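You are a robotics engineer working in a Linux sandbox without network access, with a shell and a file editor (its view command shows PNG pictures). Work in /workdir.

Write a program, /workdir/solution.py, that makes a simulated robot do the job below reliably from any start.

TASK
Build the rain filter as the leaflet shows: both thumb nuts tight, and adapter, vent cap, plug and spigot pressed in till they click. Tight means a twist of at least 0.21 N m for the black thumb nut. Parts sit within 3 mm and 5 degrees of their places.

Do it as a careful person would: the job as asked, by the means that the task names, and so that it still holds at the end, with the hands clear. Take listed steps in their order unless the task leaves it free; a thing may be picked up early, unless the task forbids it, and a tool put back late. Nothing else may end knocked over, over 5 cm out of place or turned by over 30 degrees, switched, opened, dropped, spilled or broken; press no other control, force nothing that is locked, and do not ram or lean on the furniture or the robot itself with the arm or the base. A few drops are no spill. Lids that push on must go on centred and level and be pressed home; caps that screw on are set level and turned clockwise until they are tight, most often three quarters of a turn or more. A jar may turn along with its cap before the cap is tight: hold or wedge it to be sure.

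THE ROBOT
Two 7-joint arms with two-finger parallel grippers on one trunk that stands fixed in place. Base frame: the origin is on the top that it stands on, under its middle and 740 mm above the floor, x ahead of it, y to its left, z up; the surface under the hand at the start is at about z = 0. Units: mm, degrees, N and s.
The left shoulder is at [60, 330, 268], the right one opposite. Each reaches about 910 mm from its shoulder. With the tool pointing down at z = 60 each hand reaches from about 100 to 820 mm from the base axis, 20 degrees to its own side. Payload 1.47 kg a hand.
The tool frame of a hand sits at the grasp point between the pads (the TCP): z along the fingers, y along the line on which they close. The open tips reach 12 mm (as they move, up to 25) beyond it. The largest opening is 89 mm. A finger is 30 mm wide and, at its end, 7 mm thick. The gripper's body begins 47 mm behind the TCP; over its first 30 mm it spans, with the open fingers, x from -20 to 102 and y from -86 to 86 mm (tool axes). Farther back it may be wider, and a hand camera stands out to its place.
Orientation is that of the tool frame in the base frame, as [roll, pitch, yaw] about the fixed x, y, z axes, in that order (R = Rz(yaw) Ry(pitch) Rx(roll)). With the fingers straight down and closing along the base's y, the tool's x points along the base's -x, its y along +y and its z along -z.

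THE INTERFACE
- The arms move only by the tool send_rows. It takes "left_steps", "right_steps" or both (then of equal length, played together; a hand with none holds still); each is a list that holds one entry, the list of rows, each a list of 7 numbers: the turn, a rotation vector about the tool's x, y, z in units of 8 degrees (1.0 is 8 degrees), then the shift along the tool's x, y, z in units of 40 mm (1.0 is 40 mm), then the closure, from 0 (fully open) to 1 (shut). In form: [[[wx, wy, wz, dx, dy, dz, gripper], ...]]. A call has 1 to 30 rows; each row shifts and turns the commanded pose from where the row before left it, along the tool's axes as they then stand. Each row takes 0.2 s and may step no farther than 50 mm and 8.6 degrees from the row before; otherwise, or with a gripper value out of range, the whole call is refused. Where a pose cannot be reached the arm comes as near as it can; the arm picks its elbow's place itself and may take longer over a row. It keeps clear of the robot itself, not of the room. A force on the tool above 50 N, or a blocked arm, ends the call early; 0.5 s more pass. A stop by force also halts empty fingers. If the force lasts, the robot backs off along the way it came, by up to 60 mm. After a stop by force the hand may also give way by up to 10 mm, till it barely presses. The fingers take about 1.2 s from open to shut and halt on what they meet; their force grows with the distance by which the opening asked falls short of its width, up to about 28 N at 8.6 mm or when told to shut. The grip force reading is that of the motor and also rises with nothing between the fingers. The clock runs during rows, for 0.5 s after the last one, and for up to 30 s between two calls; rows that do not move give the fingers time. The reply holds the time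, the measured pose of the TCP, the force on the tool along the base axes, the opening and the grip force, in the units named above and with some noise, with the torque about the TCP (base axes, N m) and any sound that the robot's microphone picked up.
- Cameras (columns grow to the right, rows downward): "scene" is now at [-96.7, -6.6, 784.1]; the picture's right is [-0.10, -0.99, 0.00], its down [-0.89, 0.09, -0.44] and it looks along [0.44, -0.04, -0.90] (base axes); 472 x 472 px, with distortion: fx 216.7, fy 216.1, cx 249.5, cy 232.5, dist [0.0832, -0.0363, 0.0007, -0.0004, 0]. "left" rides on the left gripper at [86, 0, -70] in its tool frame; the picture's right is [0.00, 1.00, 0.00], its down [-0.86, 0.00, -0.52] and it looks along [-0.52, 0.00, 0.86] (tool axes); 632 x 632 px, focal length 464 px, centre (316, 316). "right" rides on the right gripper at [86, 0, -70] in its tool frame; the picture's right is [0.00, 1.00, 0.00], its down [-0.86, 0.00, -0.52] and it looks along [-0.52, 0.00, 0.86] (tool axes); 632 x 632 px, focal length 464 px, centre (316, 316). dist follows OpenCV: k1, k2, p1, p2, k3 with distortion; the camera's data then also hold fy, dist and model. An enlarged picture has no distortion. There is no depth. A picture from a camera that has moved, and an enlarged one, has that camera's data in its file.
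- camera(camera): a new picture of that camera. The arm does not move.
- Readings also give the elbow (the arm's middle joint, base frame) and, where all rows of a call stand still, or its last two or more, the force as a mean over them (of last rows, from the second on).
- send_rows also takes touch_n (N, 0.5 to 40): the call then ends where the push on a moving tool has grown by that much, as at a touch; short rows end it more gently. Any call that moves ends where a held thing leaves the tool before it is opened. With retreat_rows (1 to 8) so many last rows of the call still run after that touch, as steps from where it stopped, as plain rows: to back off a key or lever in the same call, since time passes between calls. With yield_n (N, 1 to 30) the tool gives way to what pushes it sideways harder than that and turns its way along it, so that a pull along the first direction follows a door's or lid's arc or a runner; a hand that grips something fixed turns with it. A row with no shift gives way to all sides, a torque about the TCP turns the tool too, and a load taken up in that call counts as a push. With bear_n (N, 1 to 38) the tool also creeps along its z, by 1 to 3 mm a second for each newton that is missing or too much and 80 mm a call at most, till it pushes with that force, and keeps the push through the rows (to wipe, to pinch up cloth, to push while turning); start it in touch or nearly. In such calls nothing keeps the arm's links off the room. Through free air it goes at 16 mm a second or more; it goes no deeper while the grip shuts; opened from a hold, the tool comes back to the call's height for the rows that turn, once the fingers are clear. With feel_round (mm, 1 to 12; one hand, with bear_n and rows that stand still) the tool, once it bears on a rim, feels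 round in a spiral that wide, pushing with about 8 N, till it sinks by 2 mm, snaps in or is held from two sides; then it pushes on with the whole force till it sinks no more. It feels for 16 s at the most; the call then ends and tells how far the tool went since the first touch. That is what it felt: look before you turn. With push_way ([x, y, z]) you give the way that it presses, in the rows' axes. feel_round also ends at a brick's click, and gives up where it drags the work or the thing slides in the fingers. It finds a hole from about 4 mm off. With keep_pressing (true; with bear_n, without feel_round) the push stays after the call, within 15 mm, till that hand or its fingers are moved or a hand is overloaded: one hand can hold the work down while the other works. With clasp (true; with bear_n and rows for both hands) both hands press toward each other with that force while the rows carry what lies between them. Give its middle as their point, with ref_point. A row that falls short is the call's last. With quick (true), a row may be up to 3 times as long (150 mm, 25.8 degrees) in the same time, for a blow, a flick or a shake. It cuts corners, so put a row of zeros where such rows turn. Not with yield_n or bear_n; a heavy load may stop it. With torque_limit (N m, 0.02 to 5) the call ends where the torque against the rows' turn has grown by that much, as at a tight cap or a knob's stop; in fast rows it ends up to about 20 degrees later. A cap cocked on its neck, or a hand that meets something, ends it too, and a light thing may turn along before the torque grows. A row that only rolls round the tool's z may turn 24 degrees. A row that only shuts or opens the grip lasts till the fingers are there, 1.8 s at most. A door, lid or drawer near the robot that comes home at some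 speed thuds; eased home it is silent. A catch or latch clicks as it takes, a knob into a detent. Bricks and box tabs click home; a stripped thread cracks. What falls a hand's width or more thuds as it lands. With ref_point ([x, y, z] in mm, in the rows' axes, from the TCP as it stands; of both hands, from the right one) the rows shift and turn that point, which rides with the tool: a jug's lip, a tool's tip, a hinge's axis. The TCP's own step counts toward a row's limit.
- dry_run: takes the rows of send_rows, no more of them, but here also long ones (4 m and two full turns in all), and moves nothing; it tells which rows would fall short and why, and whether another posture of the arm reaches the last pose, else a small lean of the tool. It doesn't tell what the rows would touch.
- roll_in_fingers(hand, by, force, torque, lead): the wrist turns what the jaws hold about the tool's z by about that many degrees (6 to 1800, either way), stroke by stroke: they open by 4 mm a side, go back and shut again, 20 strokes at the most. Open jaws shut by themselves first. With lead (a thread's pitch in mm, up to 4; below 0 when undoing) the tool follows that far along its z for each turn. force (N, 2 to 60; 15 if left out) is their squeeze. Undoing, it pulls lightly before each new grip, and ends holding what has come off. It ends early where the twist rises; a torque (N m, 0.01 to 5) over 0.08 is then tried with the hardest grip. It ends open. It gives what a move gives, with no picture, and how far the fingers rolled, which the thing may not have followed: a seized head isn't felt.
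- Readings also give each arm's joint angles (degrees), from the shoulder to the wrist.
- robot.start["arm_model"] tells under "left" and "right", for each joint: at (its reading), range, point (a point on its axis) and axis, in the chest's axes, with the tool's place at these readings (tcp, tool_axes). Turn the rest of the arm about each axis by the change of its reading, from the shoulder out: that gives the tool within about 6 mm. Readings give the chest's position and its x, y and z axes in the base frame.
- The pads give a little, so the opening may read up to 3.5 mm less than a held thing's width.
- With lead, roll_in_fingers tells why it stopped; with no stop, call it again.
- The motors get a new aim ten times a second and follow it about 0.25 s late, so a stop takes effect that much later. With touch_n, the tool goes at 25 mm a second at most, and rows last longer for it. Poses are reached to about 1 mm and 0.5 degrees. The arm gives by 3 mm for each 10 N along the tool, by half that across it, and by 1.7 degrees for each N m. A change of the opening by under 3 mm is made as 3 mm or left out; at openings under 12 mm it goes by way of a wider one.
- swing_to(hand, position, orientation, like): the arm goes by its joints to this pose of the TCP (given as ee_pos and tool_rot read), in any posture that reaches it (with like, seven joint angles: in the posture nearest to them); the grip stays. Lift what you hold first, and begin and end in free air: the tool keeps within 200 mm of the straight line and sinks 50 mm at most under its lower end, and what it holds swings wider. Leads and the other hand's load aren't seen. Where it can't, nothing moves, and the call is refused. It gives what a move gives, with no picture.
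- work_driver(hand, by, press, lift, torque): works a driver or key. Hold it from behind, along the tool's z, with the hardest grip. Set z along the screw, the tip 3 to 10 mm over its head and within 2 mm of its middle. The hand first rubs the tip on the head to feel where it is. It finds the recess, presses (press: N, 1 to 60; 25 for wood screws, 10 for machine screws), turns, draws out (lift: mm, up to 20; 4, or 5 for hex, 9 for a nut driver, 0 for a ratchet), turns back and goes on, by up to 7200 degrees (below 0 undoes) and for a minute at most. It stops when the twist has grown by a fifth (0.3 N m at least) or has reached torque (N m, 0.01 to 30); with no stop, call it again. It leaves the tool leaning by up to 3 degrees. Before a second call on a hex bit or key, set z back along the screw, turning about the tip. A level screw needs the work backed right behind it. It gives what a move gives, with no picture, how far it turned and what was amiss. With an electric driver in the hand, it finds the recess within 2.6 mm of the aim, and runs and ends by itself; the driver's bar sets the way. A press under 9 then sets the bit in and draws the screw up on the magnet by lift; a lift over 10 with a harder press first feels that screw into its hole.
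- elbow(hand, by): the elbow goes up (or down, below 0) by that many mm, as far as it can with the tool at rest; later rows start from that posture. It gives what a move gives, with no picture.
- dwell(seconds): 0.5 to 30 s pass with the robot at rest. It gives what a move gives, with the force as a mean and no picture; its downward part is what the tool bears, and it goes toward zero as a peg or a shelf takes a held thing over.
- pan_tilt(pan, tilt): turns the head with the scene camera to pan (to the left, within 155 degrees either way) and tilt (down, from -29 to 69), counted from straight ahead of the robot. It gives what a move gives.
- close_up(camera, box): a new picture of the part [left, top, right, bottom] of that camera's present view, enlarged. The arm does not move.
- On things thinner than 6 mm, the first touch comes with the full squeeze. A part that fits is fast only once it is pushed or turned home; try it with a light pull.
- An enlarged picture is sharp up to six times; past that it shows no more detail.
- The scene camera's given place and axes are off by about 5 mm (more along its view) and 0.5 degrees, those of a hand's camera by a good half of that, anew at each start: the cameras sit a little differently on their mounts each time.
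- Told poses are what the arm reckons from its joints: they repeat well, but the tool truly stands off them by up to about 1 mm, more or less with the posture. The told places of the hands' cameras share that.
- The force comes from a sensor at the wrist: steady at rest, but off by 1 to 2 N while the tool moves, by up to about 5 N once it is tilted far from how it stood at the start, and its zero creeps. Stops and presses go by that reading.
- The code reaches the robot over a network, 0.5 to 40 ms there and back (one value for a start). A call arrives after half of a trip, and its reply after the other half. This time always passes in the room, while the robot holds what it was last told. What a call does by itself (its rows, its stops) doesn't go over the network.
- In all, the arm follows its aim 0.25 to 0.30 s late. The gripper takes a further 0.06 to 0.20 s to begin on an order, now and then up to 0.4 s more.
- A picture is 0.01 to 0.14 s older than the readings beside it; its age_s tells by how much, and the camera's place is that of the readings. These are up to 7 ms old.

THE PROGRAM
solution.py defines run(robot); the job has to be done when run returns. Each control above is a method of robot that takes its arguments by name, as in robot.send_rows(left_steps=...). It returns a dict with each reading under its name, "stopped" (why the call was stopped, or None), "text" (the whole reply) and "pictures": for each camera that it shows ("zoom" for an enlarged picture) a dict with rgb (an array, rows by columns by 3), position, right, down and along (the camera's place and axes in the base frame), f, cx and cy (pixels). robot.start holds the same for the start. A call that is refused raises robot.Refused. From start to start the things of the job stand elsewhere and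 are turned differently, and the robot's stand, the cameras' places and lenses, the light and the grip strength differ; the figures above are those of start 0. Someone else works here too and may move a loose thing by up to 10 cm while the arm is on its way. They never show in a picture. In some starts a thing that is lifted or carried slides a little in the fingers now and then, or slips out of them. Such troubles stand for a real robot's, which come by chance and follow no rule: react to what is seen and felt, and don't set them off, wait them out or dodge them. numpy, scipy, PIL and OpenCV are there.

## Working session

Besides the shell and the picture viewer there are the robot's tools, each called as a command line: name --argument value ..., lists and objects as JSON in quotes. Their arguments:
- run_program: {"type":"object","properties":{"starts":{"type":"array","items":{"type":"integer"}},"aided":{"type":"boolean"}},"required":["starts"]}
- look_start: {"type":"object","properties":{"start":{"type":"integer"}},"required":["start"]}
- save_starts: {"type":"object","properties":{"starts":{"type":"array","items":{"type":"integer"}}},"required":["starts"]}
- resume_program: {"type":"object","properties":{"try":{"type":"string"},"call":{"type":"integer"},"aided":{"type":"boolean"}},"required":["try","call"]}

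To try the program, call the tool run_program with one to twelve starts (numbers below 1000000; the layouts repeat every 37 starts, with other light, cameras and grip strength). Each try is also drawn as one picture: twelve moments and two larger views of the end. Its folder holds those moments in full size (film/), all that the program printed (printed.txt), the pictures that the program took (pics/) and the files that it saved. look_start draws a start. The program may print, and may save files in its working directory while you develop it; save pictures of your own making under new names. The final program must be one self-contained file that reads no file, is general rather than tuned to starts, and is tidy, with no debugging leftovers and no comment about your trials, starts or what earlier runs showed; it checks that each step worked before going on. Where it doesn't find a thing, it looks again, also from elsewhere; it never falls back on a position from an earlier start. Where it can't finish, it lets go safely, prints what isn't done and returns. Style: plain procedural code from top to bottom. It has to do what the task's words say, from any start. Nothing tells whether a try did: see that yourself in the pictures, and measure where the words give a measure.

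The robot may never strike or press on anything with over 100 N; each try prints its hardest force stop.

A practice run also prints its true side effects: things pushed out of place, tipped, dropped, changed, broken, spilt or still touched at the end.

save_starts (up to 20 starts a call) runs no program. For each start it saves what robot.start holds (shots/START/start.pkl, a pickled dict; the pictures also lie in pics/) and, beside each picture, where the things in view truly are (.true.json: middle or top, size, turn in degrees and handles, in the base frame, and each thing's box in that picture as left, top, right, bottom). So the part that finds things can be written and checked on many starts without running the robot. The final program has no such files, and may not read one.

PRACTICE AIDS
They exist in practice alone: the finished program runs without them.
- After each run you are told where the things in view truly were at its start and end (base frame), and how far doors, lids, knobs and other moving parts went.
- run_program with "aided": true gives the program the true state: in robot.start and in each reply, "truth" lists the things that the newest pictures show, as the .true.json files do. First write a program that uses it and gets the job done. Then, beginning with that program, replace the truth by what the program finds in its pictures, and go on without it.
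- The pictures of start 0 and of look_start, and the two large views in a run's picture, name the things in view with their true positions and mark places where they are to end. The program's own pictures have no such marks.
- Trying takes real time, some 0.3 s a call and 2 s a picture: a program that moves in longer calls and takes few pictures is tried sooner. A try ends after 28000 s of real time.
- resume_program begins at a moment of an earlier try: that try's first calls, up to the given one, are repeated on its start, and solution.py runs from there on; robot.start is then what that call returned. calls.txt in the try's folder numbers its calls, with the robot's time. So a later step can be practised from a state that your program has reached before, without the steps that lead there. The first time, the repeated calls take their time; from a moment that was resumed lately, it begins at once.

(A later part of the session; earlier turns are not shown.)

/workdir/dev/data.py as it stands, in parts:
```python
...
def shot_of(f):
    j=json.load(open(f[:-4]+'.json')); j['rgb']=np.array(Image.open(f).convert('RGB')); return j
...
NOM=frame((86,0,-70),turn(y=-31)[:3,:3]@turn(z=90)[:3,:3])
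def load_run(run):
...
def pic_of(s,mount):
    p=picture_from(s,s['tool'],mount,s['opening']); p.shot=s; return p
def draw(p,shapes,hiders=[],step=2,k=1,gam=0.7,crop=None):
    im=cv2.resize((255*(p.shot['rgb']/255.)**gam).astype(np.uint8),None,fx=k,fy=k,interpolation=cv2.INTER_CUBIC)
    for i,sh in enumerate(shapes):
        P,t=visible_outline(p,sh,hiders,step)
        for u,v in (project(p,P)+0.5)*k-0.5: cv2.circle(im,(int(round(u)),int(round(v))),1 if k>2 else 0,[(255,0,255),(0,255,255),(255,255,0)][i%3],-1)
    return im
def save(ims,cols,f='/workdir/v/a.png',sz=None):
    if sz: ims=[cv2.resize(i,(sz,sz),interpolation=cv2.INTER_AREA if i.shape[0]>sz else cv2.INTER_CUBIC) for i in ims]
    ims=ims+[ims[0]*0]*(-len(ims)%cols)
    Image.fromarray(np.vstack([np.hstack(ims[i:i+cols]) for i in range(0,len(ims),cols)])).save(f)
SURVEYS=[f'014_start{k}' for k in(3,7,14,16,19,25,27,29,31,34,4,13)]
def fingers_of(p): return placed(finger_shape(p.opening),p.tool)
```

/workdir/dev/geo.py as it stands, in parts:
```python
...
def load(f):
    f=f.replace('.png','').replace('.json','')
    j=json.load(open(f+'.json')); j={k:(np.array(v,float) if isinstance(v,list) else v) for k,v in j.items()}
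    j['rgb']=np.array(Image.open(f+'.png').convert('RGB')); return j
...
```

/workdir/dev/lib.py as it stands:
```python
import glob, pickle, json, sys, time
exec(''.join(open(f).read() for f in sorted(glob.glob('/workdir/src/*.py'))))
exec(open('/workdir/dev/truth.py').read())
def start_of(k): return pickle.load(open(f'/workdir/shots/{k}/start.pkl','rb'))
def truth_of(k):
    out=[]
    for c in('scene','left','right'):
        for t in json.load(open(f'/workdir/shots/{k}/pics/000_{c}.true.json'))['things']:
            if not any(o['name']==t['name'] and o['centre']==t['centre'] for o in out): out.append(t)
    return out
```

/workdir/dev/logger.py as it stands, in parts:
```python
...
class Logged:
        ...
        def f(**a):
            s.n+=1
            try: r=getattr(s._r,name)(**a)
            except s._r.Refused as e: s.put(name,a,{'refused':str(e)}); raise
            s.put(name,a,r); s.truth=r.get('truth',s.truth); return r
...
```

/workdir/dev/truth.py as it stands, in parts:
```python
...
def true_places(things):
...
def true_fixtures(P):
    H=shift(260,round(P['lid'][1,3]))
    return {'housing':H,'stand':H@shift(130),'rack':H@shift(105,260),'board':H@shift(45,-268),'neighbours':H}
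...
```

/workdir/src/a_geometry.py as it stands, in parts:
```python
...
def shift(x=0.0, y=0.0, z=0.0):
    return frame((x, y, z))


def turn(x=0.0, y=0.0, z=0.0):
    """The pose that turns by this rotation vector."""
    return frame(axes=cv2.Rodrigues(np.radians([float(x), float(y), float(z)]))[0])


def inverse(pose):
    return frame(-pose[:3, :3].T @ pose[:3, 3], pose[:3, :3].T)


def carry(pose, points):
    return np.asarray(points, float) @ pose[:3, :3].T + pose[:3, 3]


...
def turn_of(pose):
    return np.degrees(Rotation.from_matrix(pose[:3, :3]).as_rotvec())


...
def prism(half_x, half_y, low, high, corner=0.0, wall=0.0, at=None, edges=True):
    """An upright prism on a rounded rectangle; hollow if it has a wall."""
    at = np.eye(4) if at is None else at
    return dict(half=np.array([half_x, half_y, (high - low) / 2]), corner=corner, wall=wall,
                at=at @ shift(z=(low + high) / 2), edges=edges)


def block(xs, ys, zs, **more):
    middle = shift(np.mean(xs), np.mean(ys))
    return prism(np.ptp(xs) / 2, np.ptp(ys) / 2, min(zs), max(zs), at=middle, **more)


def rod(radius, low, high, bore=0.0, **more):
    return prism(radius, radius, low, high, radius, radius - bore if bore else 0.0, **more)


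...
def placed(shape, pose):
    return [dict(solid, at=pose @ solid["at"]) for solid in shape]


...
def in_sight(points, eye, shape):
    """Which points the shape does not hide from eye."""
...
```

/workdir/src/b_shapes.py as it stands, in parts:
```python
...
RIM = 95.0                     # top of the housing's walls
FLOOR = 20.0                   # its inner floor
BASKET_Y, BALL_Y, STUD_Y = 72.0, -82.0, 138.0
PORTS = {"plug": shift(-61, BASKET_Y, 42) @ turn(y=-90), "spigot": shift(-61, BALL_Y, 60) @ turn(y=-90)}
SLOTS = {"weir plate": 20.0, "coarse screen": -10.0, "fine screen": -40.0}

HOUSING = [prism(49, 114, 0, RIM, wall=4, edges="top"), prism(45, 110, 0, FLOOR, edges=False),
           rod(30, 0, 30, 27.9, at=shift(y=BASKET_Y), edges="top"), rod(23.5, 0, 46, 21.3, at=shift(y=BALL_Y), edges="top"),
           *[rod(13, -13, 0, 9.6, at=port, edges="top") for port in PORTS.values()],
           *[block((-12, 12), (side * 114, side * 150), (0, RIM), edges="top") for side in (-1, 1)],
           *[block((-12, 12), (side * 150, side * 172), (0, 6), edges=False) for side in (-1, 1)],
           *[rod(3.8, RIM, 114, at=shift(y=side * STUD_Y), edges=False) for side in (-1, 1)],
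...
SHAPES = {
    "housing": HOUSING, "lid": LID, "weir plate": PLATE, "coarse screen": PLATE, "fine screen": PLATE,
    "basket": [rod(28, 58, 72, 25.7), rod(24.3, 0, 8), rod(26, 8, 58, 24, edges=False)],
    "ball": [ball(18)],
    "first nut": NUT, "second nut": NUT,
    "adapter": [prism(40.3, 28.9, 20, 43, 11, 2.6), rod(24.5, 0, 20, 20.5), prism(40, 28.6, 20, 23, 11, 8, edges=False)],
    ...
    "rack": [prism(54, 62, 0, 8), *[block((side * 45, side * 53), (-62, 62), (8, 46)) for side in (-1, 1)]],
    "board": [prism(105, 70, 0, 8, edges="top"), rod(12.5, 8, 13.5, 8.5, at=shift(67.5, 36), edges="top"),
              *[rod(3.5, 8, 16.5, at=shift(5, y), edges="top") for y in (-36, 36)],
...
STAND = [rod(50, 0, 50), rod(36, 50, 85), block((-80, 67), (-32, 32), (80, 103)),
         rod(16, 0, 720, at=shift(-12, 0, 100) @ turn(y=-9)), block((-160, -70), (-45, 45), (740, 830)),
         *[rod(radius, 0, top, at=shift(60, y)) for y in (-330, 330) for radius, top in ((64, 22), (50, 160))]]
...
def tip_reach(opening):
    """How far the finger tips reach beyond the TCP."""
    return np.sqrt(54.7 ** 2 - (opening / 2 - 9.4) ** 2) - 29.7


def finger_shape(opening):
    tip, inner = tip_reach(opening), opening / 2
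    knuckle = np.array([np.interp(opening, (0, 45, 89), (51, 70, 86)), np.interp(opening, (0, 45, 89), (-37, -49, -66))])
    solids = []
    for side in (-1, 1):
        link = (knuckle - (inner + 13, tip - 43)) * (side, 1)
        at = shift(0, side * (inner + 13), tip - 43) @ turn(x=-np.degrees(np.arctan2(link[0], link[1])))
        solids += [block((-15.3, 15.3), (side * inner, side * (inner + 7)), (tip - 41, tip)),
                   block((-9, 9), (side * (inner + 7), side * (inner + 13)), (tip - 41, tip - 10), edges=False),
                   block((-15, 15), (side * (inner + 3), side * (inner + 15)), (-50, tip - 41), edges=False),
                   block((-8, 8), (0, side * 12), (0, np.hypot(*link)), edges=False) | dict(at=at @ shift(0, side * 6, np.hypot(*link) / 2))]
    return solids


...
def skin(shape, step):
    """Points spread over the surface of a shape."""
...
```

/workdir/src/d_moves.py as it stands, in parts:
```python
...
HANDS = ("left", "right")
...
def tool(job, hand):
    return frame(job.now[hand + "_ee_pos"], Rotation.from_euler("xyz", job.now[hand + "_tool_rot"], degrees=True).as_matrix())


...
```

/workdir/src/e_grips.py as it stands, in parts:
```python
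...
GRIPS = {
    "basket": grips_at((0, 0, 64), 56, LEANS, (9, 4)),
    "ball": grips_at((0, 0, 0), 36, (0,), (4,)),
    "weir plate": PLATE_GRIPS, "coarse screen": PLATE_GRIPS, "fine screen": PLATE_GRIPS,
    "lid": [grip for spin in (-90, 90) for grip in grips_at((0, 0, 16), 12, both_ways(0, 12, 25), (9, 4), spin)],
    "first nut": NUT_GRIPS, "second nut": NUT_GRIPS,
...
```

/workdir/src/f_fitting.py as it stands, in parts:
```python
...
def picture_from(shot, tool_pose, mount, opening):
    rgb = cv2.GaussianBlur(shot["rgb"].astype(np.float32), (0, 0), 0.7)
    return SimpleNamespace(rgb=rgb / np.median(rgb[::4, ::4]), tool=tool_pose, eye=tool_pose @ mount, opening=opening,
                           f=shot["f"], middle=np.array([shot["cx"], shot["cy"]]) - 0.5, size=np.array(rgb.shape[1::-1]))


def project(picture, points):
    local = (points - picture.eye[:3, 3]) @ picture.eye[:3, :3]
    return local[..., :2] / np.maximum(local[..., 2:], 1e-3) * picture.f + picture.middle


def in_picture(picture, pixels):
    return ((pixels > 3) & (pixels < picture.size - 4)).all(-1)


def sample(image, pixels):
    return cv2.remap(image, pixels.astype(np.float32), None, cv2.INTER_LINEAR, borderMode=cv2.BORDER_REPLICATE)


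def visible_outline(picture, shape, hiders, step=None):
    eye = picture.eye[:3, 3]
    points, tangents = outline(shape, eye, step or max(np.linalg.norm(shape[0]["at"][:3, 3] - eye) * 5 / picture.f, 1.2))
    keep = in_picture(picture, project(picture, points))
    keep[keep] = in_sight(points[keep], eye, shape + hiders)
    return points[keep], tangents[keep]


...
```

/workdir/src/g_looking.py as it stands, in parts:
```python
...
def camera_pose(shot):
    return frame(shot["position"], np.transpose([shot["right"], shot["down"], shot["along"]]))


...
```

View /workdir/v/a.png

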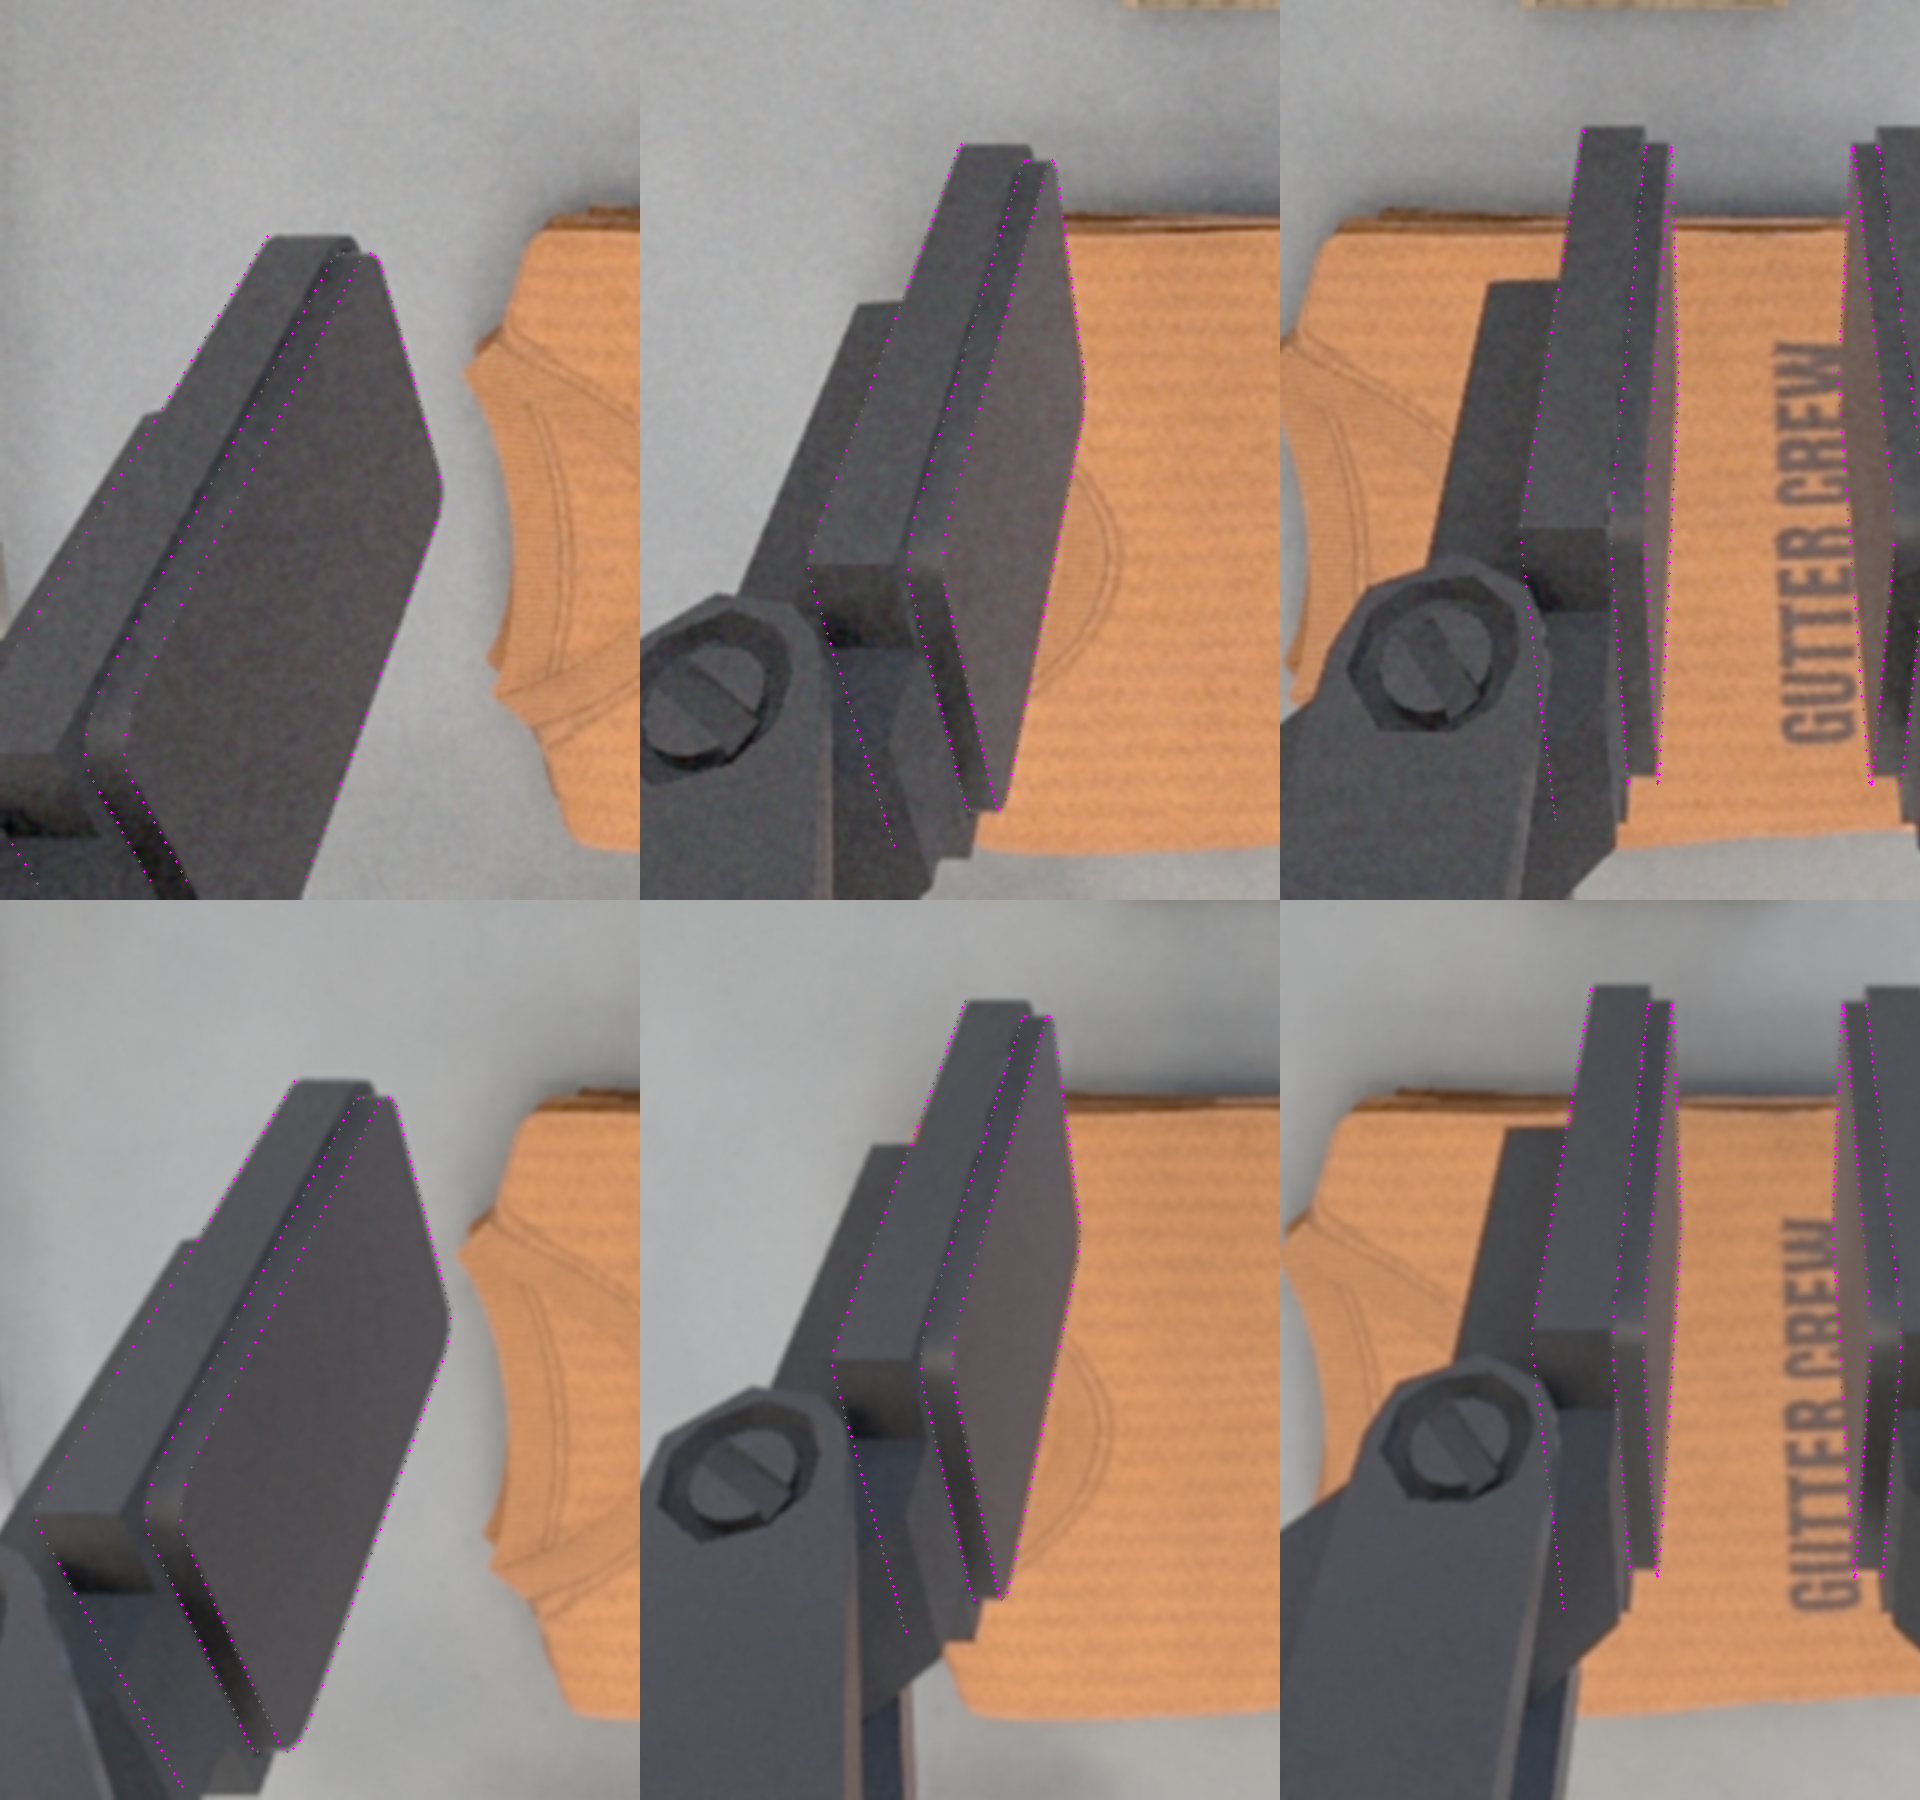

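```bash
cd /workdir && python3 - <<'E'
s=open('src/b_shapes.py').read()
a=s.index('HOUSING = ['); b=s.index('PLATE = ')
s=s[:a]+'''HOUSING = [prism(49, 114, 0, RIM, wall=4.1, edges="top"), prism(45, 110, 0, FLOOR, edges=False),
           rod(30, 0, 30, 27.7, at=shift(y=BASKET_Y), edges="top"), rod(23.55, 0, 46, 21.2, at=shift(y=BALL_Y), edges="top"),
           *[rod(13, -13, 0, 9.6, at=port, edges="top") for port in PORTS.values()],
           *[block((-11.7, 11.7), (side * 114, side * 149.8), (0, 94.2), edges="top") for side in (-1, 1)],
           *[block((-11.6, 11.6), (side * 150, side * 171.8), (0, 4.4), edges="top") for side in (-1, 1)],
           *[rod(3.8, RIM, 114.5, at=shift(y=side * STUD_Y), edges="sides") for side in (-1, 1)],
           *[block((side * 39.5, side * 46), (-46.5, 26.5), (0, RIM), edges=False) for side in (-1, 1)]]
LID = [prism(49.2, 114, 0, 5, edges="top"), prism(5.2, 31.6, 5, 26.1, edges="top"), prism(6, 32, 5, 25, edges=False),
       rod(28, 5, 22.2, 25.5, at=shift(y=BASKET_Y), edges="top"), rod(6.4, 5, 17, at=shift(y=BALL_Y), edges="top"),
       *[block((-13.9, 13.9), (side * 114, side * 151.8), (0, 5), edges="top") for side in (-1, 1)],
       *[rod(4.75, 0, 5, at=shift(y=side * STUD_Y), edges="top") for side in (-1, 1)]]
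'''+s[b:]
s=s.replace('prism(105, 70, 0, 8, edges="top")','prism(104.8, 69.8, 0, 8, edges="top")')
s=s.replace('np.sqrt(54.7 ** 2 - (opening / 2 - 9.4) ** 2) - 29.7','np.sqrt(53 ** 2 - (opening / 2 - 9.6) ** 2) - 28.1')
s=s.replace('''def finger_shape(opening):''','''def pad_shape(opening):
    """The finger tips as the hand's camera sees them."""
    solids = []
    for side in (-1, 1):
        at = shift(0, side * opening / 2, tip_reach(opening) - 19.2) @ turn(x=-90 * side)
        solids += [prism(14.65, 18.63, 0, 2, 3, at=at), prism(15.65, 18.3, 2, 7, 1.2, at=at, edges="top")]
    return solids


def finger_shape(opening):''')
open('src/b_shapes.py','w').write(s)
E
cat > dev/t5.py <<'E'
exec(open('/workdir/dev/data.py').read())
np.set_printoptions(precision=2,suppress=True,linewidth=150)
print([tip_reach(o) for o in(88.8,50,15,0)])
D,M=pickle.load(open('/workdir/dev/ba2.pkl','rb'))
R={h:[] for h in HANDS}; out={}
for run in SURVEYS:
    d=load_run(run); P=true_places(d.things); P.update(true_fixtures(P))
    for h in HANDS:
        ss=[s for s in d.shots if s['hand']==h]
        ps=[picture_from(s,np.eye(4),NOM,s['opening']) for s in ss[:4]]
        pose,share=fit([(p,pad_shape(p.opening),finger_shape(p.opening)[1::4]) for p in ps],np.eye(4),(3,3,4,.3,.3,.3),search=36)
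        mount=inverse(pose)@NOM; E=inverse(NOM)@mount; out[run,h]=mount
        print(run,h,E[:3,3],turn_of(E),round(share,2),M[run] if h=='left' and run in M else '')
        for s in ss[:2]+ss[4:]:
            p=pic_of(s,mount); sh=HOUSING+placed(LID,shift(130,0,50))+placed(SHAPES['board'],shift(45,-268)); hid=fingers_of(p)+STAND
            if len(visible_outline(p,placed(sh,P['housing']),hid,5)[0])<200: continue
            q,sh=fit([(p,sh,hid)],P['housing'],(1.5,1.5,1.5,.01,.01,.01)); R[h].append([*(q-P['housing'])[:3,3],*(s['ctool']-s['tool'])[:3,3],sh])
for h in HANDS: a=np.array(R[h]); print(h,len(a),a.mean(0),a.std(0))
pickle.dump(out,open('/workdir/dev/mounts.pkl','wb'))
E
time OMP_NUM_THREADS=1 python3 dev/t5.py
```

```text
[np.float64(11.87449186668919), np.float64(22.613311861877058), np.float64(24.858379884584835), np.float64(24.02331532049741)]
014_start3 left [-1.84 -1.74  3.85] [-0.   -0.05  0.01] 0.57 [-1.93 -1.39  3.3  -0.02 -0.06 -0.14]
014_start3 right [ 0.89 -2.05  0.58] [ 0.02 -0.04 -0.18] 0.49 
014_start7 left [-2.81 -1.03  3.35] [-0.01 -0.02 -0.23] 0.51 
014_start7 right [-2.9   0.94  3.56] [0.01 0.01 0.03] 0.56 
014_start14 left [-0.13  0.69 -5.61] [ 0.02  0.02 -0.17] 0.54 [-0.09  0.72 -6.16 -0.15  0.   -0.16]
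014_start14 right [1.2  3.28 3.04] [ 0.03  0.09 -0.33] 0.57 
014_start16 left [ 0.07 -0.95 -4.76] [-0.02 -0.09 -0.15] 0.56 
014_start16 right [-1.17 -1.   -3.79] [ 0.01 -0.09 -0.15] 0.54 
014_start19 left [ 0.78 -0.94  3.91] [ 0.01 -0.03  0.03] 0.54 [ 0.9  -0.77  3.32 -0.1  -0.07  0.07]
014_start19 right [0.23 1.19 2.38] [-0.01  0.03  0.06] 0.55 
014_start25 left [-1.75 -3.8  -4.74] [-0.   -0.03  0.12] 0.59 
014_start25 right [-1.41  1.31  6.28] [-0.01  0.17  0.11] 0.58 
014_start27 left [ 0.69 -0.8  -3.37] [ 0.03 -0.04  0.29] 0.55 [ 0.9  -0.71 -3.92 -0.13 -0.11  0.35]
014_start27 right [-1.45  2.91  3.1 ] [ 0.05 -0.09  0.06] 0.6 
014_start29 left [ 2.15 -0.45  5.21] [ 0.01 -0.14 -0.1 ] 0.5 
014_start29 right [0.37 0.29 1.  ] [ 0.04 -0.1  -0.01] 0.56 
014_start31 left [ 0.07 -0.15 -3.42] [0.03 0.01 0.24] 0.54 [ 0.26  0.11 -4.05 -0.03 -0.06  0.3 ]
014_start31 right [ 3.52 -2.99 -0.58] [0.02 0.19 0.08] 0.48 
014_start34 left [0.03 3.47 4.08] [0.01 0.14 0.05] 0.53 
014_start34 right [ 0.19 -2.9   5.72] [ 0.02 -0.09  0.02] 0.54 
014_start4 left [-3.09 -2.55 -2.33] [ 0.02 -0.1   0.04] 0.52 [-2.75 -2.2  -2.99  0.01 -0.3  -0.06]
014_start4 right [-1.31  2.4  -1.65] [ 0.02 -0.2  -0.19] 0.53 
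014_start13 left [2.51 0.41 4.6 ] [ 0.02 -0.19 -0.06] 0.57 [ 2.97  0.92  3.95  0.1  -0.41  0.02]
014_start13 right [ 0.88  1.71 -3.75] [0.02 0.14 0.05] 0.54 
left 111 [-0.33 -0.28 -0.73  0.13 -0.03  1.2   0.78] [0.86 0.65 0.53 0.33 0.27 0.21 0.04]
right 27 [ 0.4   0.25 -0.72  0.07 -0.12 -0.24  0.78] [0.85 1.16 0.61 0.47 0.51 0.19 0.06]
real	0m34.950s
user	0m34.596s
sys	0m0.292s
```

```bash
cd /workdir && sed -i 's/tip_reach(opening) - 19.2)/tip_reach(opening) - 19.9)/' src/b_shapes.py && OMP_NUM_THREADS=1 python3 dev/t5.py | tail -2; cat > dev/t6.py <<'E'
exec(open('/workdir/dev/data.py').read())
np.set_printoptions(precision=2,suppress=True,linewidth=150)
M=pickle.load(open('/workdir/dev/mounts.pkl','rb')); S={}; crops={}
def lab(rgb):
    l=np.log(rgb+0.08); return np.stack([l.mean(-1),l[...,0]-l[...,1],l[...,1]-l[...,2]],-1)
for run in SURVEYS:
    d=load_run(run); P=true_places(d.things); P.update(true_fixtures(P)); med=[]
    allsh=STAND+[q for n in P if n!='neighbours' for q in placed(SHAPES[n],P[n])]; best={}
    for s in d.shots[8:]:
        p=pic_of(s,M[run,s['hand']]); L=lab(p.rgb); m=np.median(L[:400:3,::3].reshape(-1,3),0); med.append([np.median(s['rgb']),*m])
        for n in P:
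            if n in('neighbours','stand'): continue
            pts=carry(P[n],skin(SHAPES[n],3 if n in GRIPS else 10)); q=project(p,pts); ok=in_picture(p,q)
            if ok.mean()<.3: continue
            ok[ok]=in_sight(pts[ok],p.eye[:3,3],allsh+fingers_of(p))
            if ok.mean()<.15: continue
            c=project(p,pts.mean(0)); v=sample(L,(c+(q[ok]-c)*(.8 if n in GRIPS and n not in SLOTS else 1))[None])[0]-m
            S.setdefault(n.split()[-1] if 'nut' in n else n,[]).append([*np.median(v,0),*np.percentile(v[:,0],[15,85])])
            if n in('vent cap','adapter','first nut') and ok.mean()>best.get(n,(0,))[0] and (c>60).all() and (c<570).all(): best[n]=(ok.mean(),s['rgb'][int(c[1])-60:int(c[1])+60,int(c[0])-60:int(c[0])+60])
    for n in('vent cap','adapter','first nut'): crops.setdefault(n,[]).append(best.get(n,(0,np.zeros((120,120,3),np.uint8)))[1])
    print(run,np.mean(med,0),np.std(med,0))
for n,v in S.items(): v=np.array(v); print(f'{n:14s}',len(v),'mean',v.mean(0),'sd',v.std(0))
save(sum(crops.values(),[]),12,sz=160)
E
python3 dev/t6.py
```

```text
left 111 [-0.34 -0.13 -0.2   0.13 -0.03  1.2   0.79] [0.79 0.58 0.52 0.33 0.27 0.21 0.04]
right 27 [ 0.32  0.29 -0.25  0.07 -0.12 -0.24  0.78] [0.83 1.09 0.61 0.47 0.51 0.19 0.06]
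014_start3 [89.33  0.13 -0.01 -0.03] [6.48 0.03 0.01 0.03]
014_start7 [101.11   0.14   0.02  -0.02] [7.16 0.02 0.03 0.03]
014_start14 [83.44  0.13 -0.03 -0.04] [4.3  0.03 0.02 0.04]
014_start16 [99.67  0.13  0.05  0.  ] [11.54  0.05  0.02  0.02]
014_start19 [121.89   0.12   0.05   0.01] [5.9  0.03 0.02 0.02]
014_start25 [82.    0.14  0.06  0.04] [8.43 0.05 0.02 0.02]
014_start27 [93.33  0.13  0.06 -0.  ] [8.1  0.04 0.02 0.02]
014_start29 [102.78   0.14   0.02  -0.01] [7.54 0.04 0.01 0.01]
014_start31 [98.44  0.13  0.02  0.  ] [8.58 0.02 0.01 0.02]
014_start34 [91.56  0.15 -0.   -0.01] [8.6  0.06 0.02 0.02]
014_start4 [98.    0.15 -0.02 -0.07] [6.04 0.03 0.02 0.02]
014_start13 [105.     0.13  -0.    -0.04] [6.55 0.03 0.01 0.02]
weir plate     51 mean [-0.87  0.12  0.14 -1.12 -0.61] sd [0.17 0.05 0.09 0.3  0.11]
coarse screen  52 mean [-0.39  0.21  0.59 -0.68 -0.14] sd [0.23 0.04 0.16 0.27 0.19]
fine screen    34 mean [-0.64 -0.02 -0.17 -0.98 -0.26] sd [0.1  0.03 0.04 0.08 0.19]
basket         40 mean [-0.72 -0.48  0.41 -0.94 -0.47] sd [0.16 0.07 0.05 0.16 0.18]
lid            79 mean [-0.33 -0.03 -0.05 -0.84 -0.21] sd [0.18 0.02 0.03 0.19 0.14]
nut            93 mean [-0.73  0.01 -0.04 -0.98 -0.65] sd [0.24 0.02 0.03 0.35 0.18]
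rack           54 mean [-0.47  0.14  0.2  -0.82 -0.14] sd [0.19 0.04 0.07 0.18 0.1 ]
adapter        43 mean [ 0.02  0.02  0.01 -0.33  0.23] sd [0.17 0.02 0.02 0.25 0.14]
housing        61 mean [-0.17  0.01  0.   -0.6   0.19] sd [0.16 0.01 0.01 0.19 0.12]
board          60 mean [-0.29  0.19  0.29 -0.54 -0.08] sd [0.1  0.03 0.04 0.14 0.08]
ball           44 mean [-0.39  0.71  0.78 -0.58 -0.21] sd [0.1  0.02 0.07 0.17 0.1 ]
vent cap       46 mean [ 0.32  0.02  0.   -0.05  0.45] sd [0.22 0.02 0.02 0.3  0.17]
plug           42 mean [-0.48  0.96  0.08 -0.75 -0.31] sd [0.09 0.07 0.03 0.16 0.1 ]
spigot         42 mean [-0.43 -0.49  0.45 -0.7  -0.27] sd [0.16 0.13 0.11 0.19 0.14]
leaflet        8 mean [-0.05  0.03  0.02 -0.5   0.38] sd [0.2  0.01 0.01 0.24 0.16]
```

View /workdir/v/a.png

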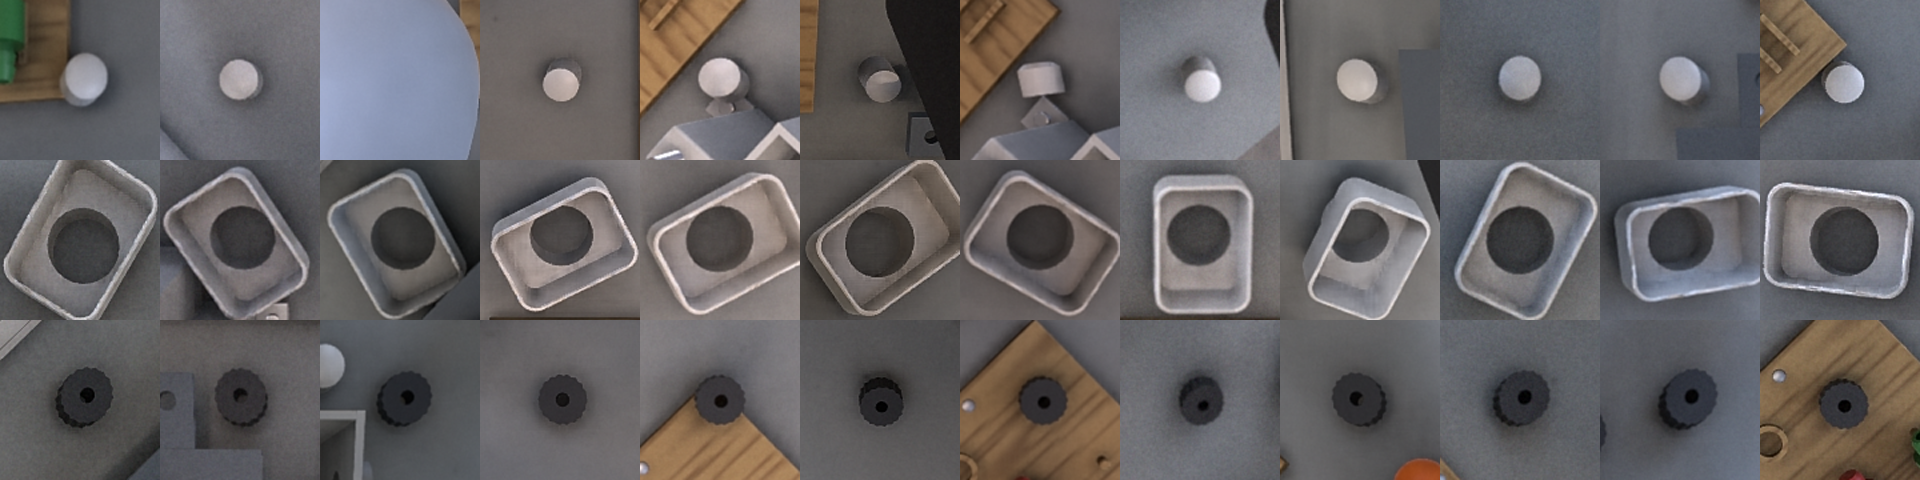

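```bash
cd /workdir && cat > dev/old10.py <<'E'
exec(open('/workdir/dev/ba.py').read())
R='/workdir/runs/010_start5/pics/'
MO={}
for h,fs in(('left',[('000_left',88.8),('065_left',36.1),('345_left',26)]),('right',[('000_right',88.8),('276_right',58),('308_right',15)])):
    ps=[picture_from(shot_of(R+f+'.png'),np.eye(4),NOM,o) for f,o in fs]
    pose,share=fit([(p,pad_shape(p.opening),finger_shape(p.opening)[1::4]) for p in ps],np.eye(4),(3,3,4,.3,.3,.3),search=36); MO[h]=inverse(pose)@NOM
def old(f,o):
    s=shot_of(R+f+'.png'); s.update(tool=camera_pose(s)@inverse(NOM),opening=o); return pic_of(s,MO[f[4:]])
P=true_places(truth_of(5)); P.update(true_fixtures(P))
CASES={'basket':('016_right',78,'027_right',56),'ball':('054_left',58,'065_left',36),'first nut':('180_left',51,'190_left',29),'adapter':('267_right',80,'276_right',58),'vent cap':('299_right',46,None,0),'plug':('336_left',48,'345_left',26),'spigot':('369_left',39,'378_left',26),'coarse screen':('105_left',28,'113_left',6)}
def crop(p,sh,k=3,half=110,hid=[],gam=.65):
    im=draw(p,[sh],hid,step=1.5,k=k,gam=gam); c=project(p,np.mean([s['at'][:3,3] for s in sh],0)); c=np.clip(c,half,632-half).astype(int)*k
    return im[c[1]-half*k:c[1]+half*k,c[0]-half*k:c[0]+half*k]
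if __name__=='__main__' and len(sys.argv)==1:
  ims=[]
  for n,(a,oa,b,ob) in CASES.items():
    p=old(a,oa); pose=P[n]
    if 'nut' in n: pose=min((P['first nut'],P['second nut']),key=lambda q:np.linalg.norm(q[:3,3]-p.tool[:3,3]))
    pose,share=fit([(p,SHAPES[n],fingers_of(p))],pose,(2,2,2,1,1,1),search=10); print(n,share,(pose-P[n])[:3,3])
    big=n in('basket','adapter','coarse screen'); ims.append(crop(p,placed(SHAPES[n],pose),3,130 if big else 70,fingers_of(p)))
    if b:
        q=old(b,ob); pose=shift(z=85 if n in SLOTS else 45)@pose
        pose,share=fit([(q,SHAPES[n],fingers_of(q))],pose,(2,2,2,1,1,1),search=14); print('  held',share,(inverse(q.tool)@pose)[:3,3]); ims.append(crop(q,placed(SHAPES[n],pose),3,170 if big else 95,fingers_of(q)))
  save(ims,4,sz=490)
E
python3 dev/old10.py
```

```text
basket 0.6748656260894239 [ 0.26 -0.28 -0.37]
  held 0.633902619798991 [ 0.29  0.02 76.82]
ball 0.888178849704719 [ 0.24 -0.51  1.84]
  held 0.7885893689778951 [ 0.27 -0.53 20.16]
first nut 0.48546134522742607 [0.07 0.06 0.63]
  held 0.5245481167130364 [-0.62 -0.51 28.6 ]
adapter 0.6066864095898775 [ 0.01  0.4  -0.14]
  held 0.45914040728591066 [ 0.19 -0.2  49.77]
vent cap 0.21905505810017445 [-1.13  3.47  0.59]
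plug 0.7228659106271171 [ 0.7  -0.22  1.28]
  held 0.5892281848190732 [20.69 -0.61 19.92]
spigot 0.5893439629398076 [0.39 0.98 1.25]
  held 0.47097293858628864 [20.67 -0.69 15.92]
coarse screen 0.7328562862278324 [1.15 0.47 0.79]
  held 0.6876237718437712 [ 0.75 -1.19 77.62]
```

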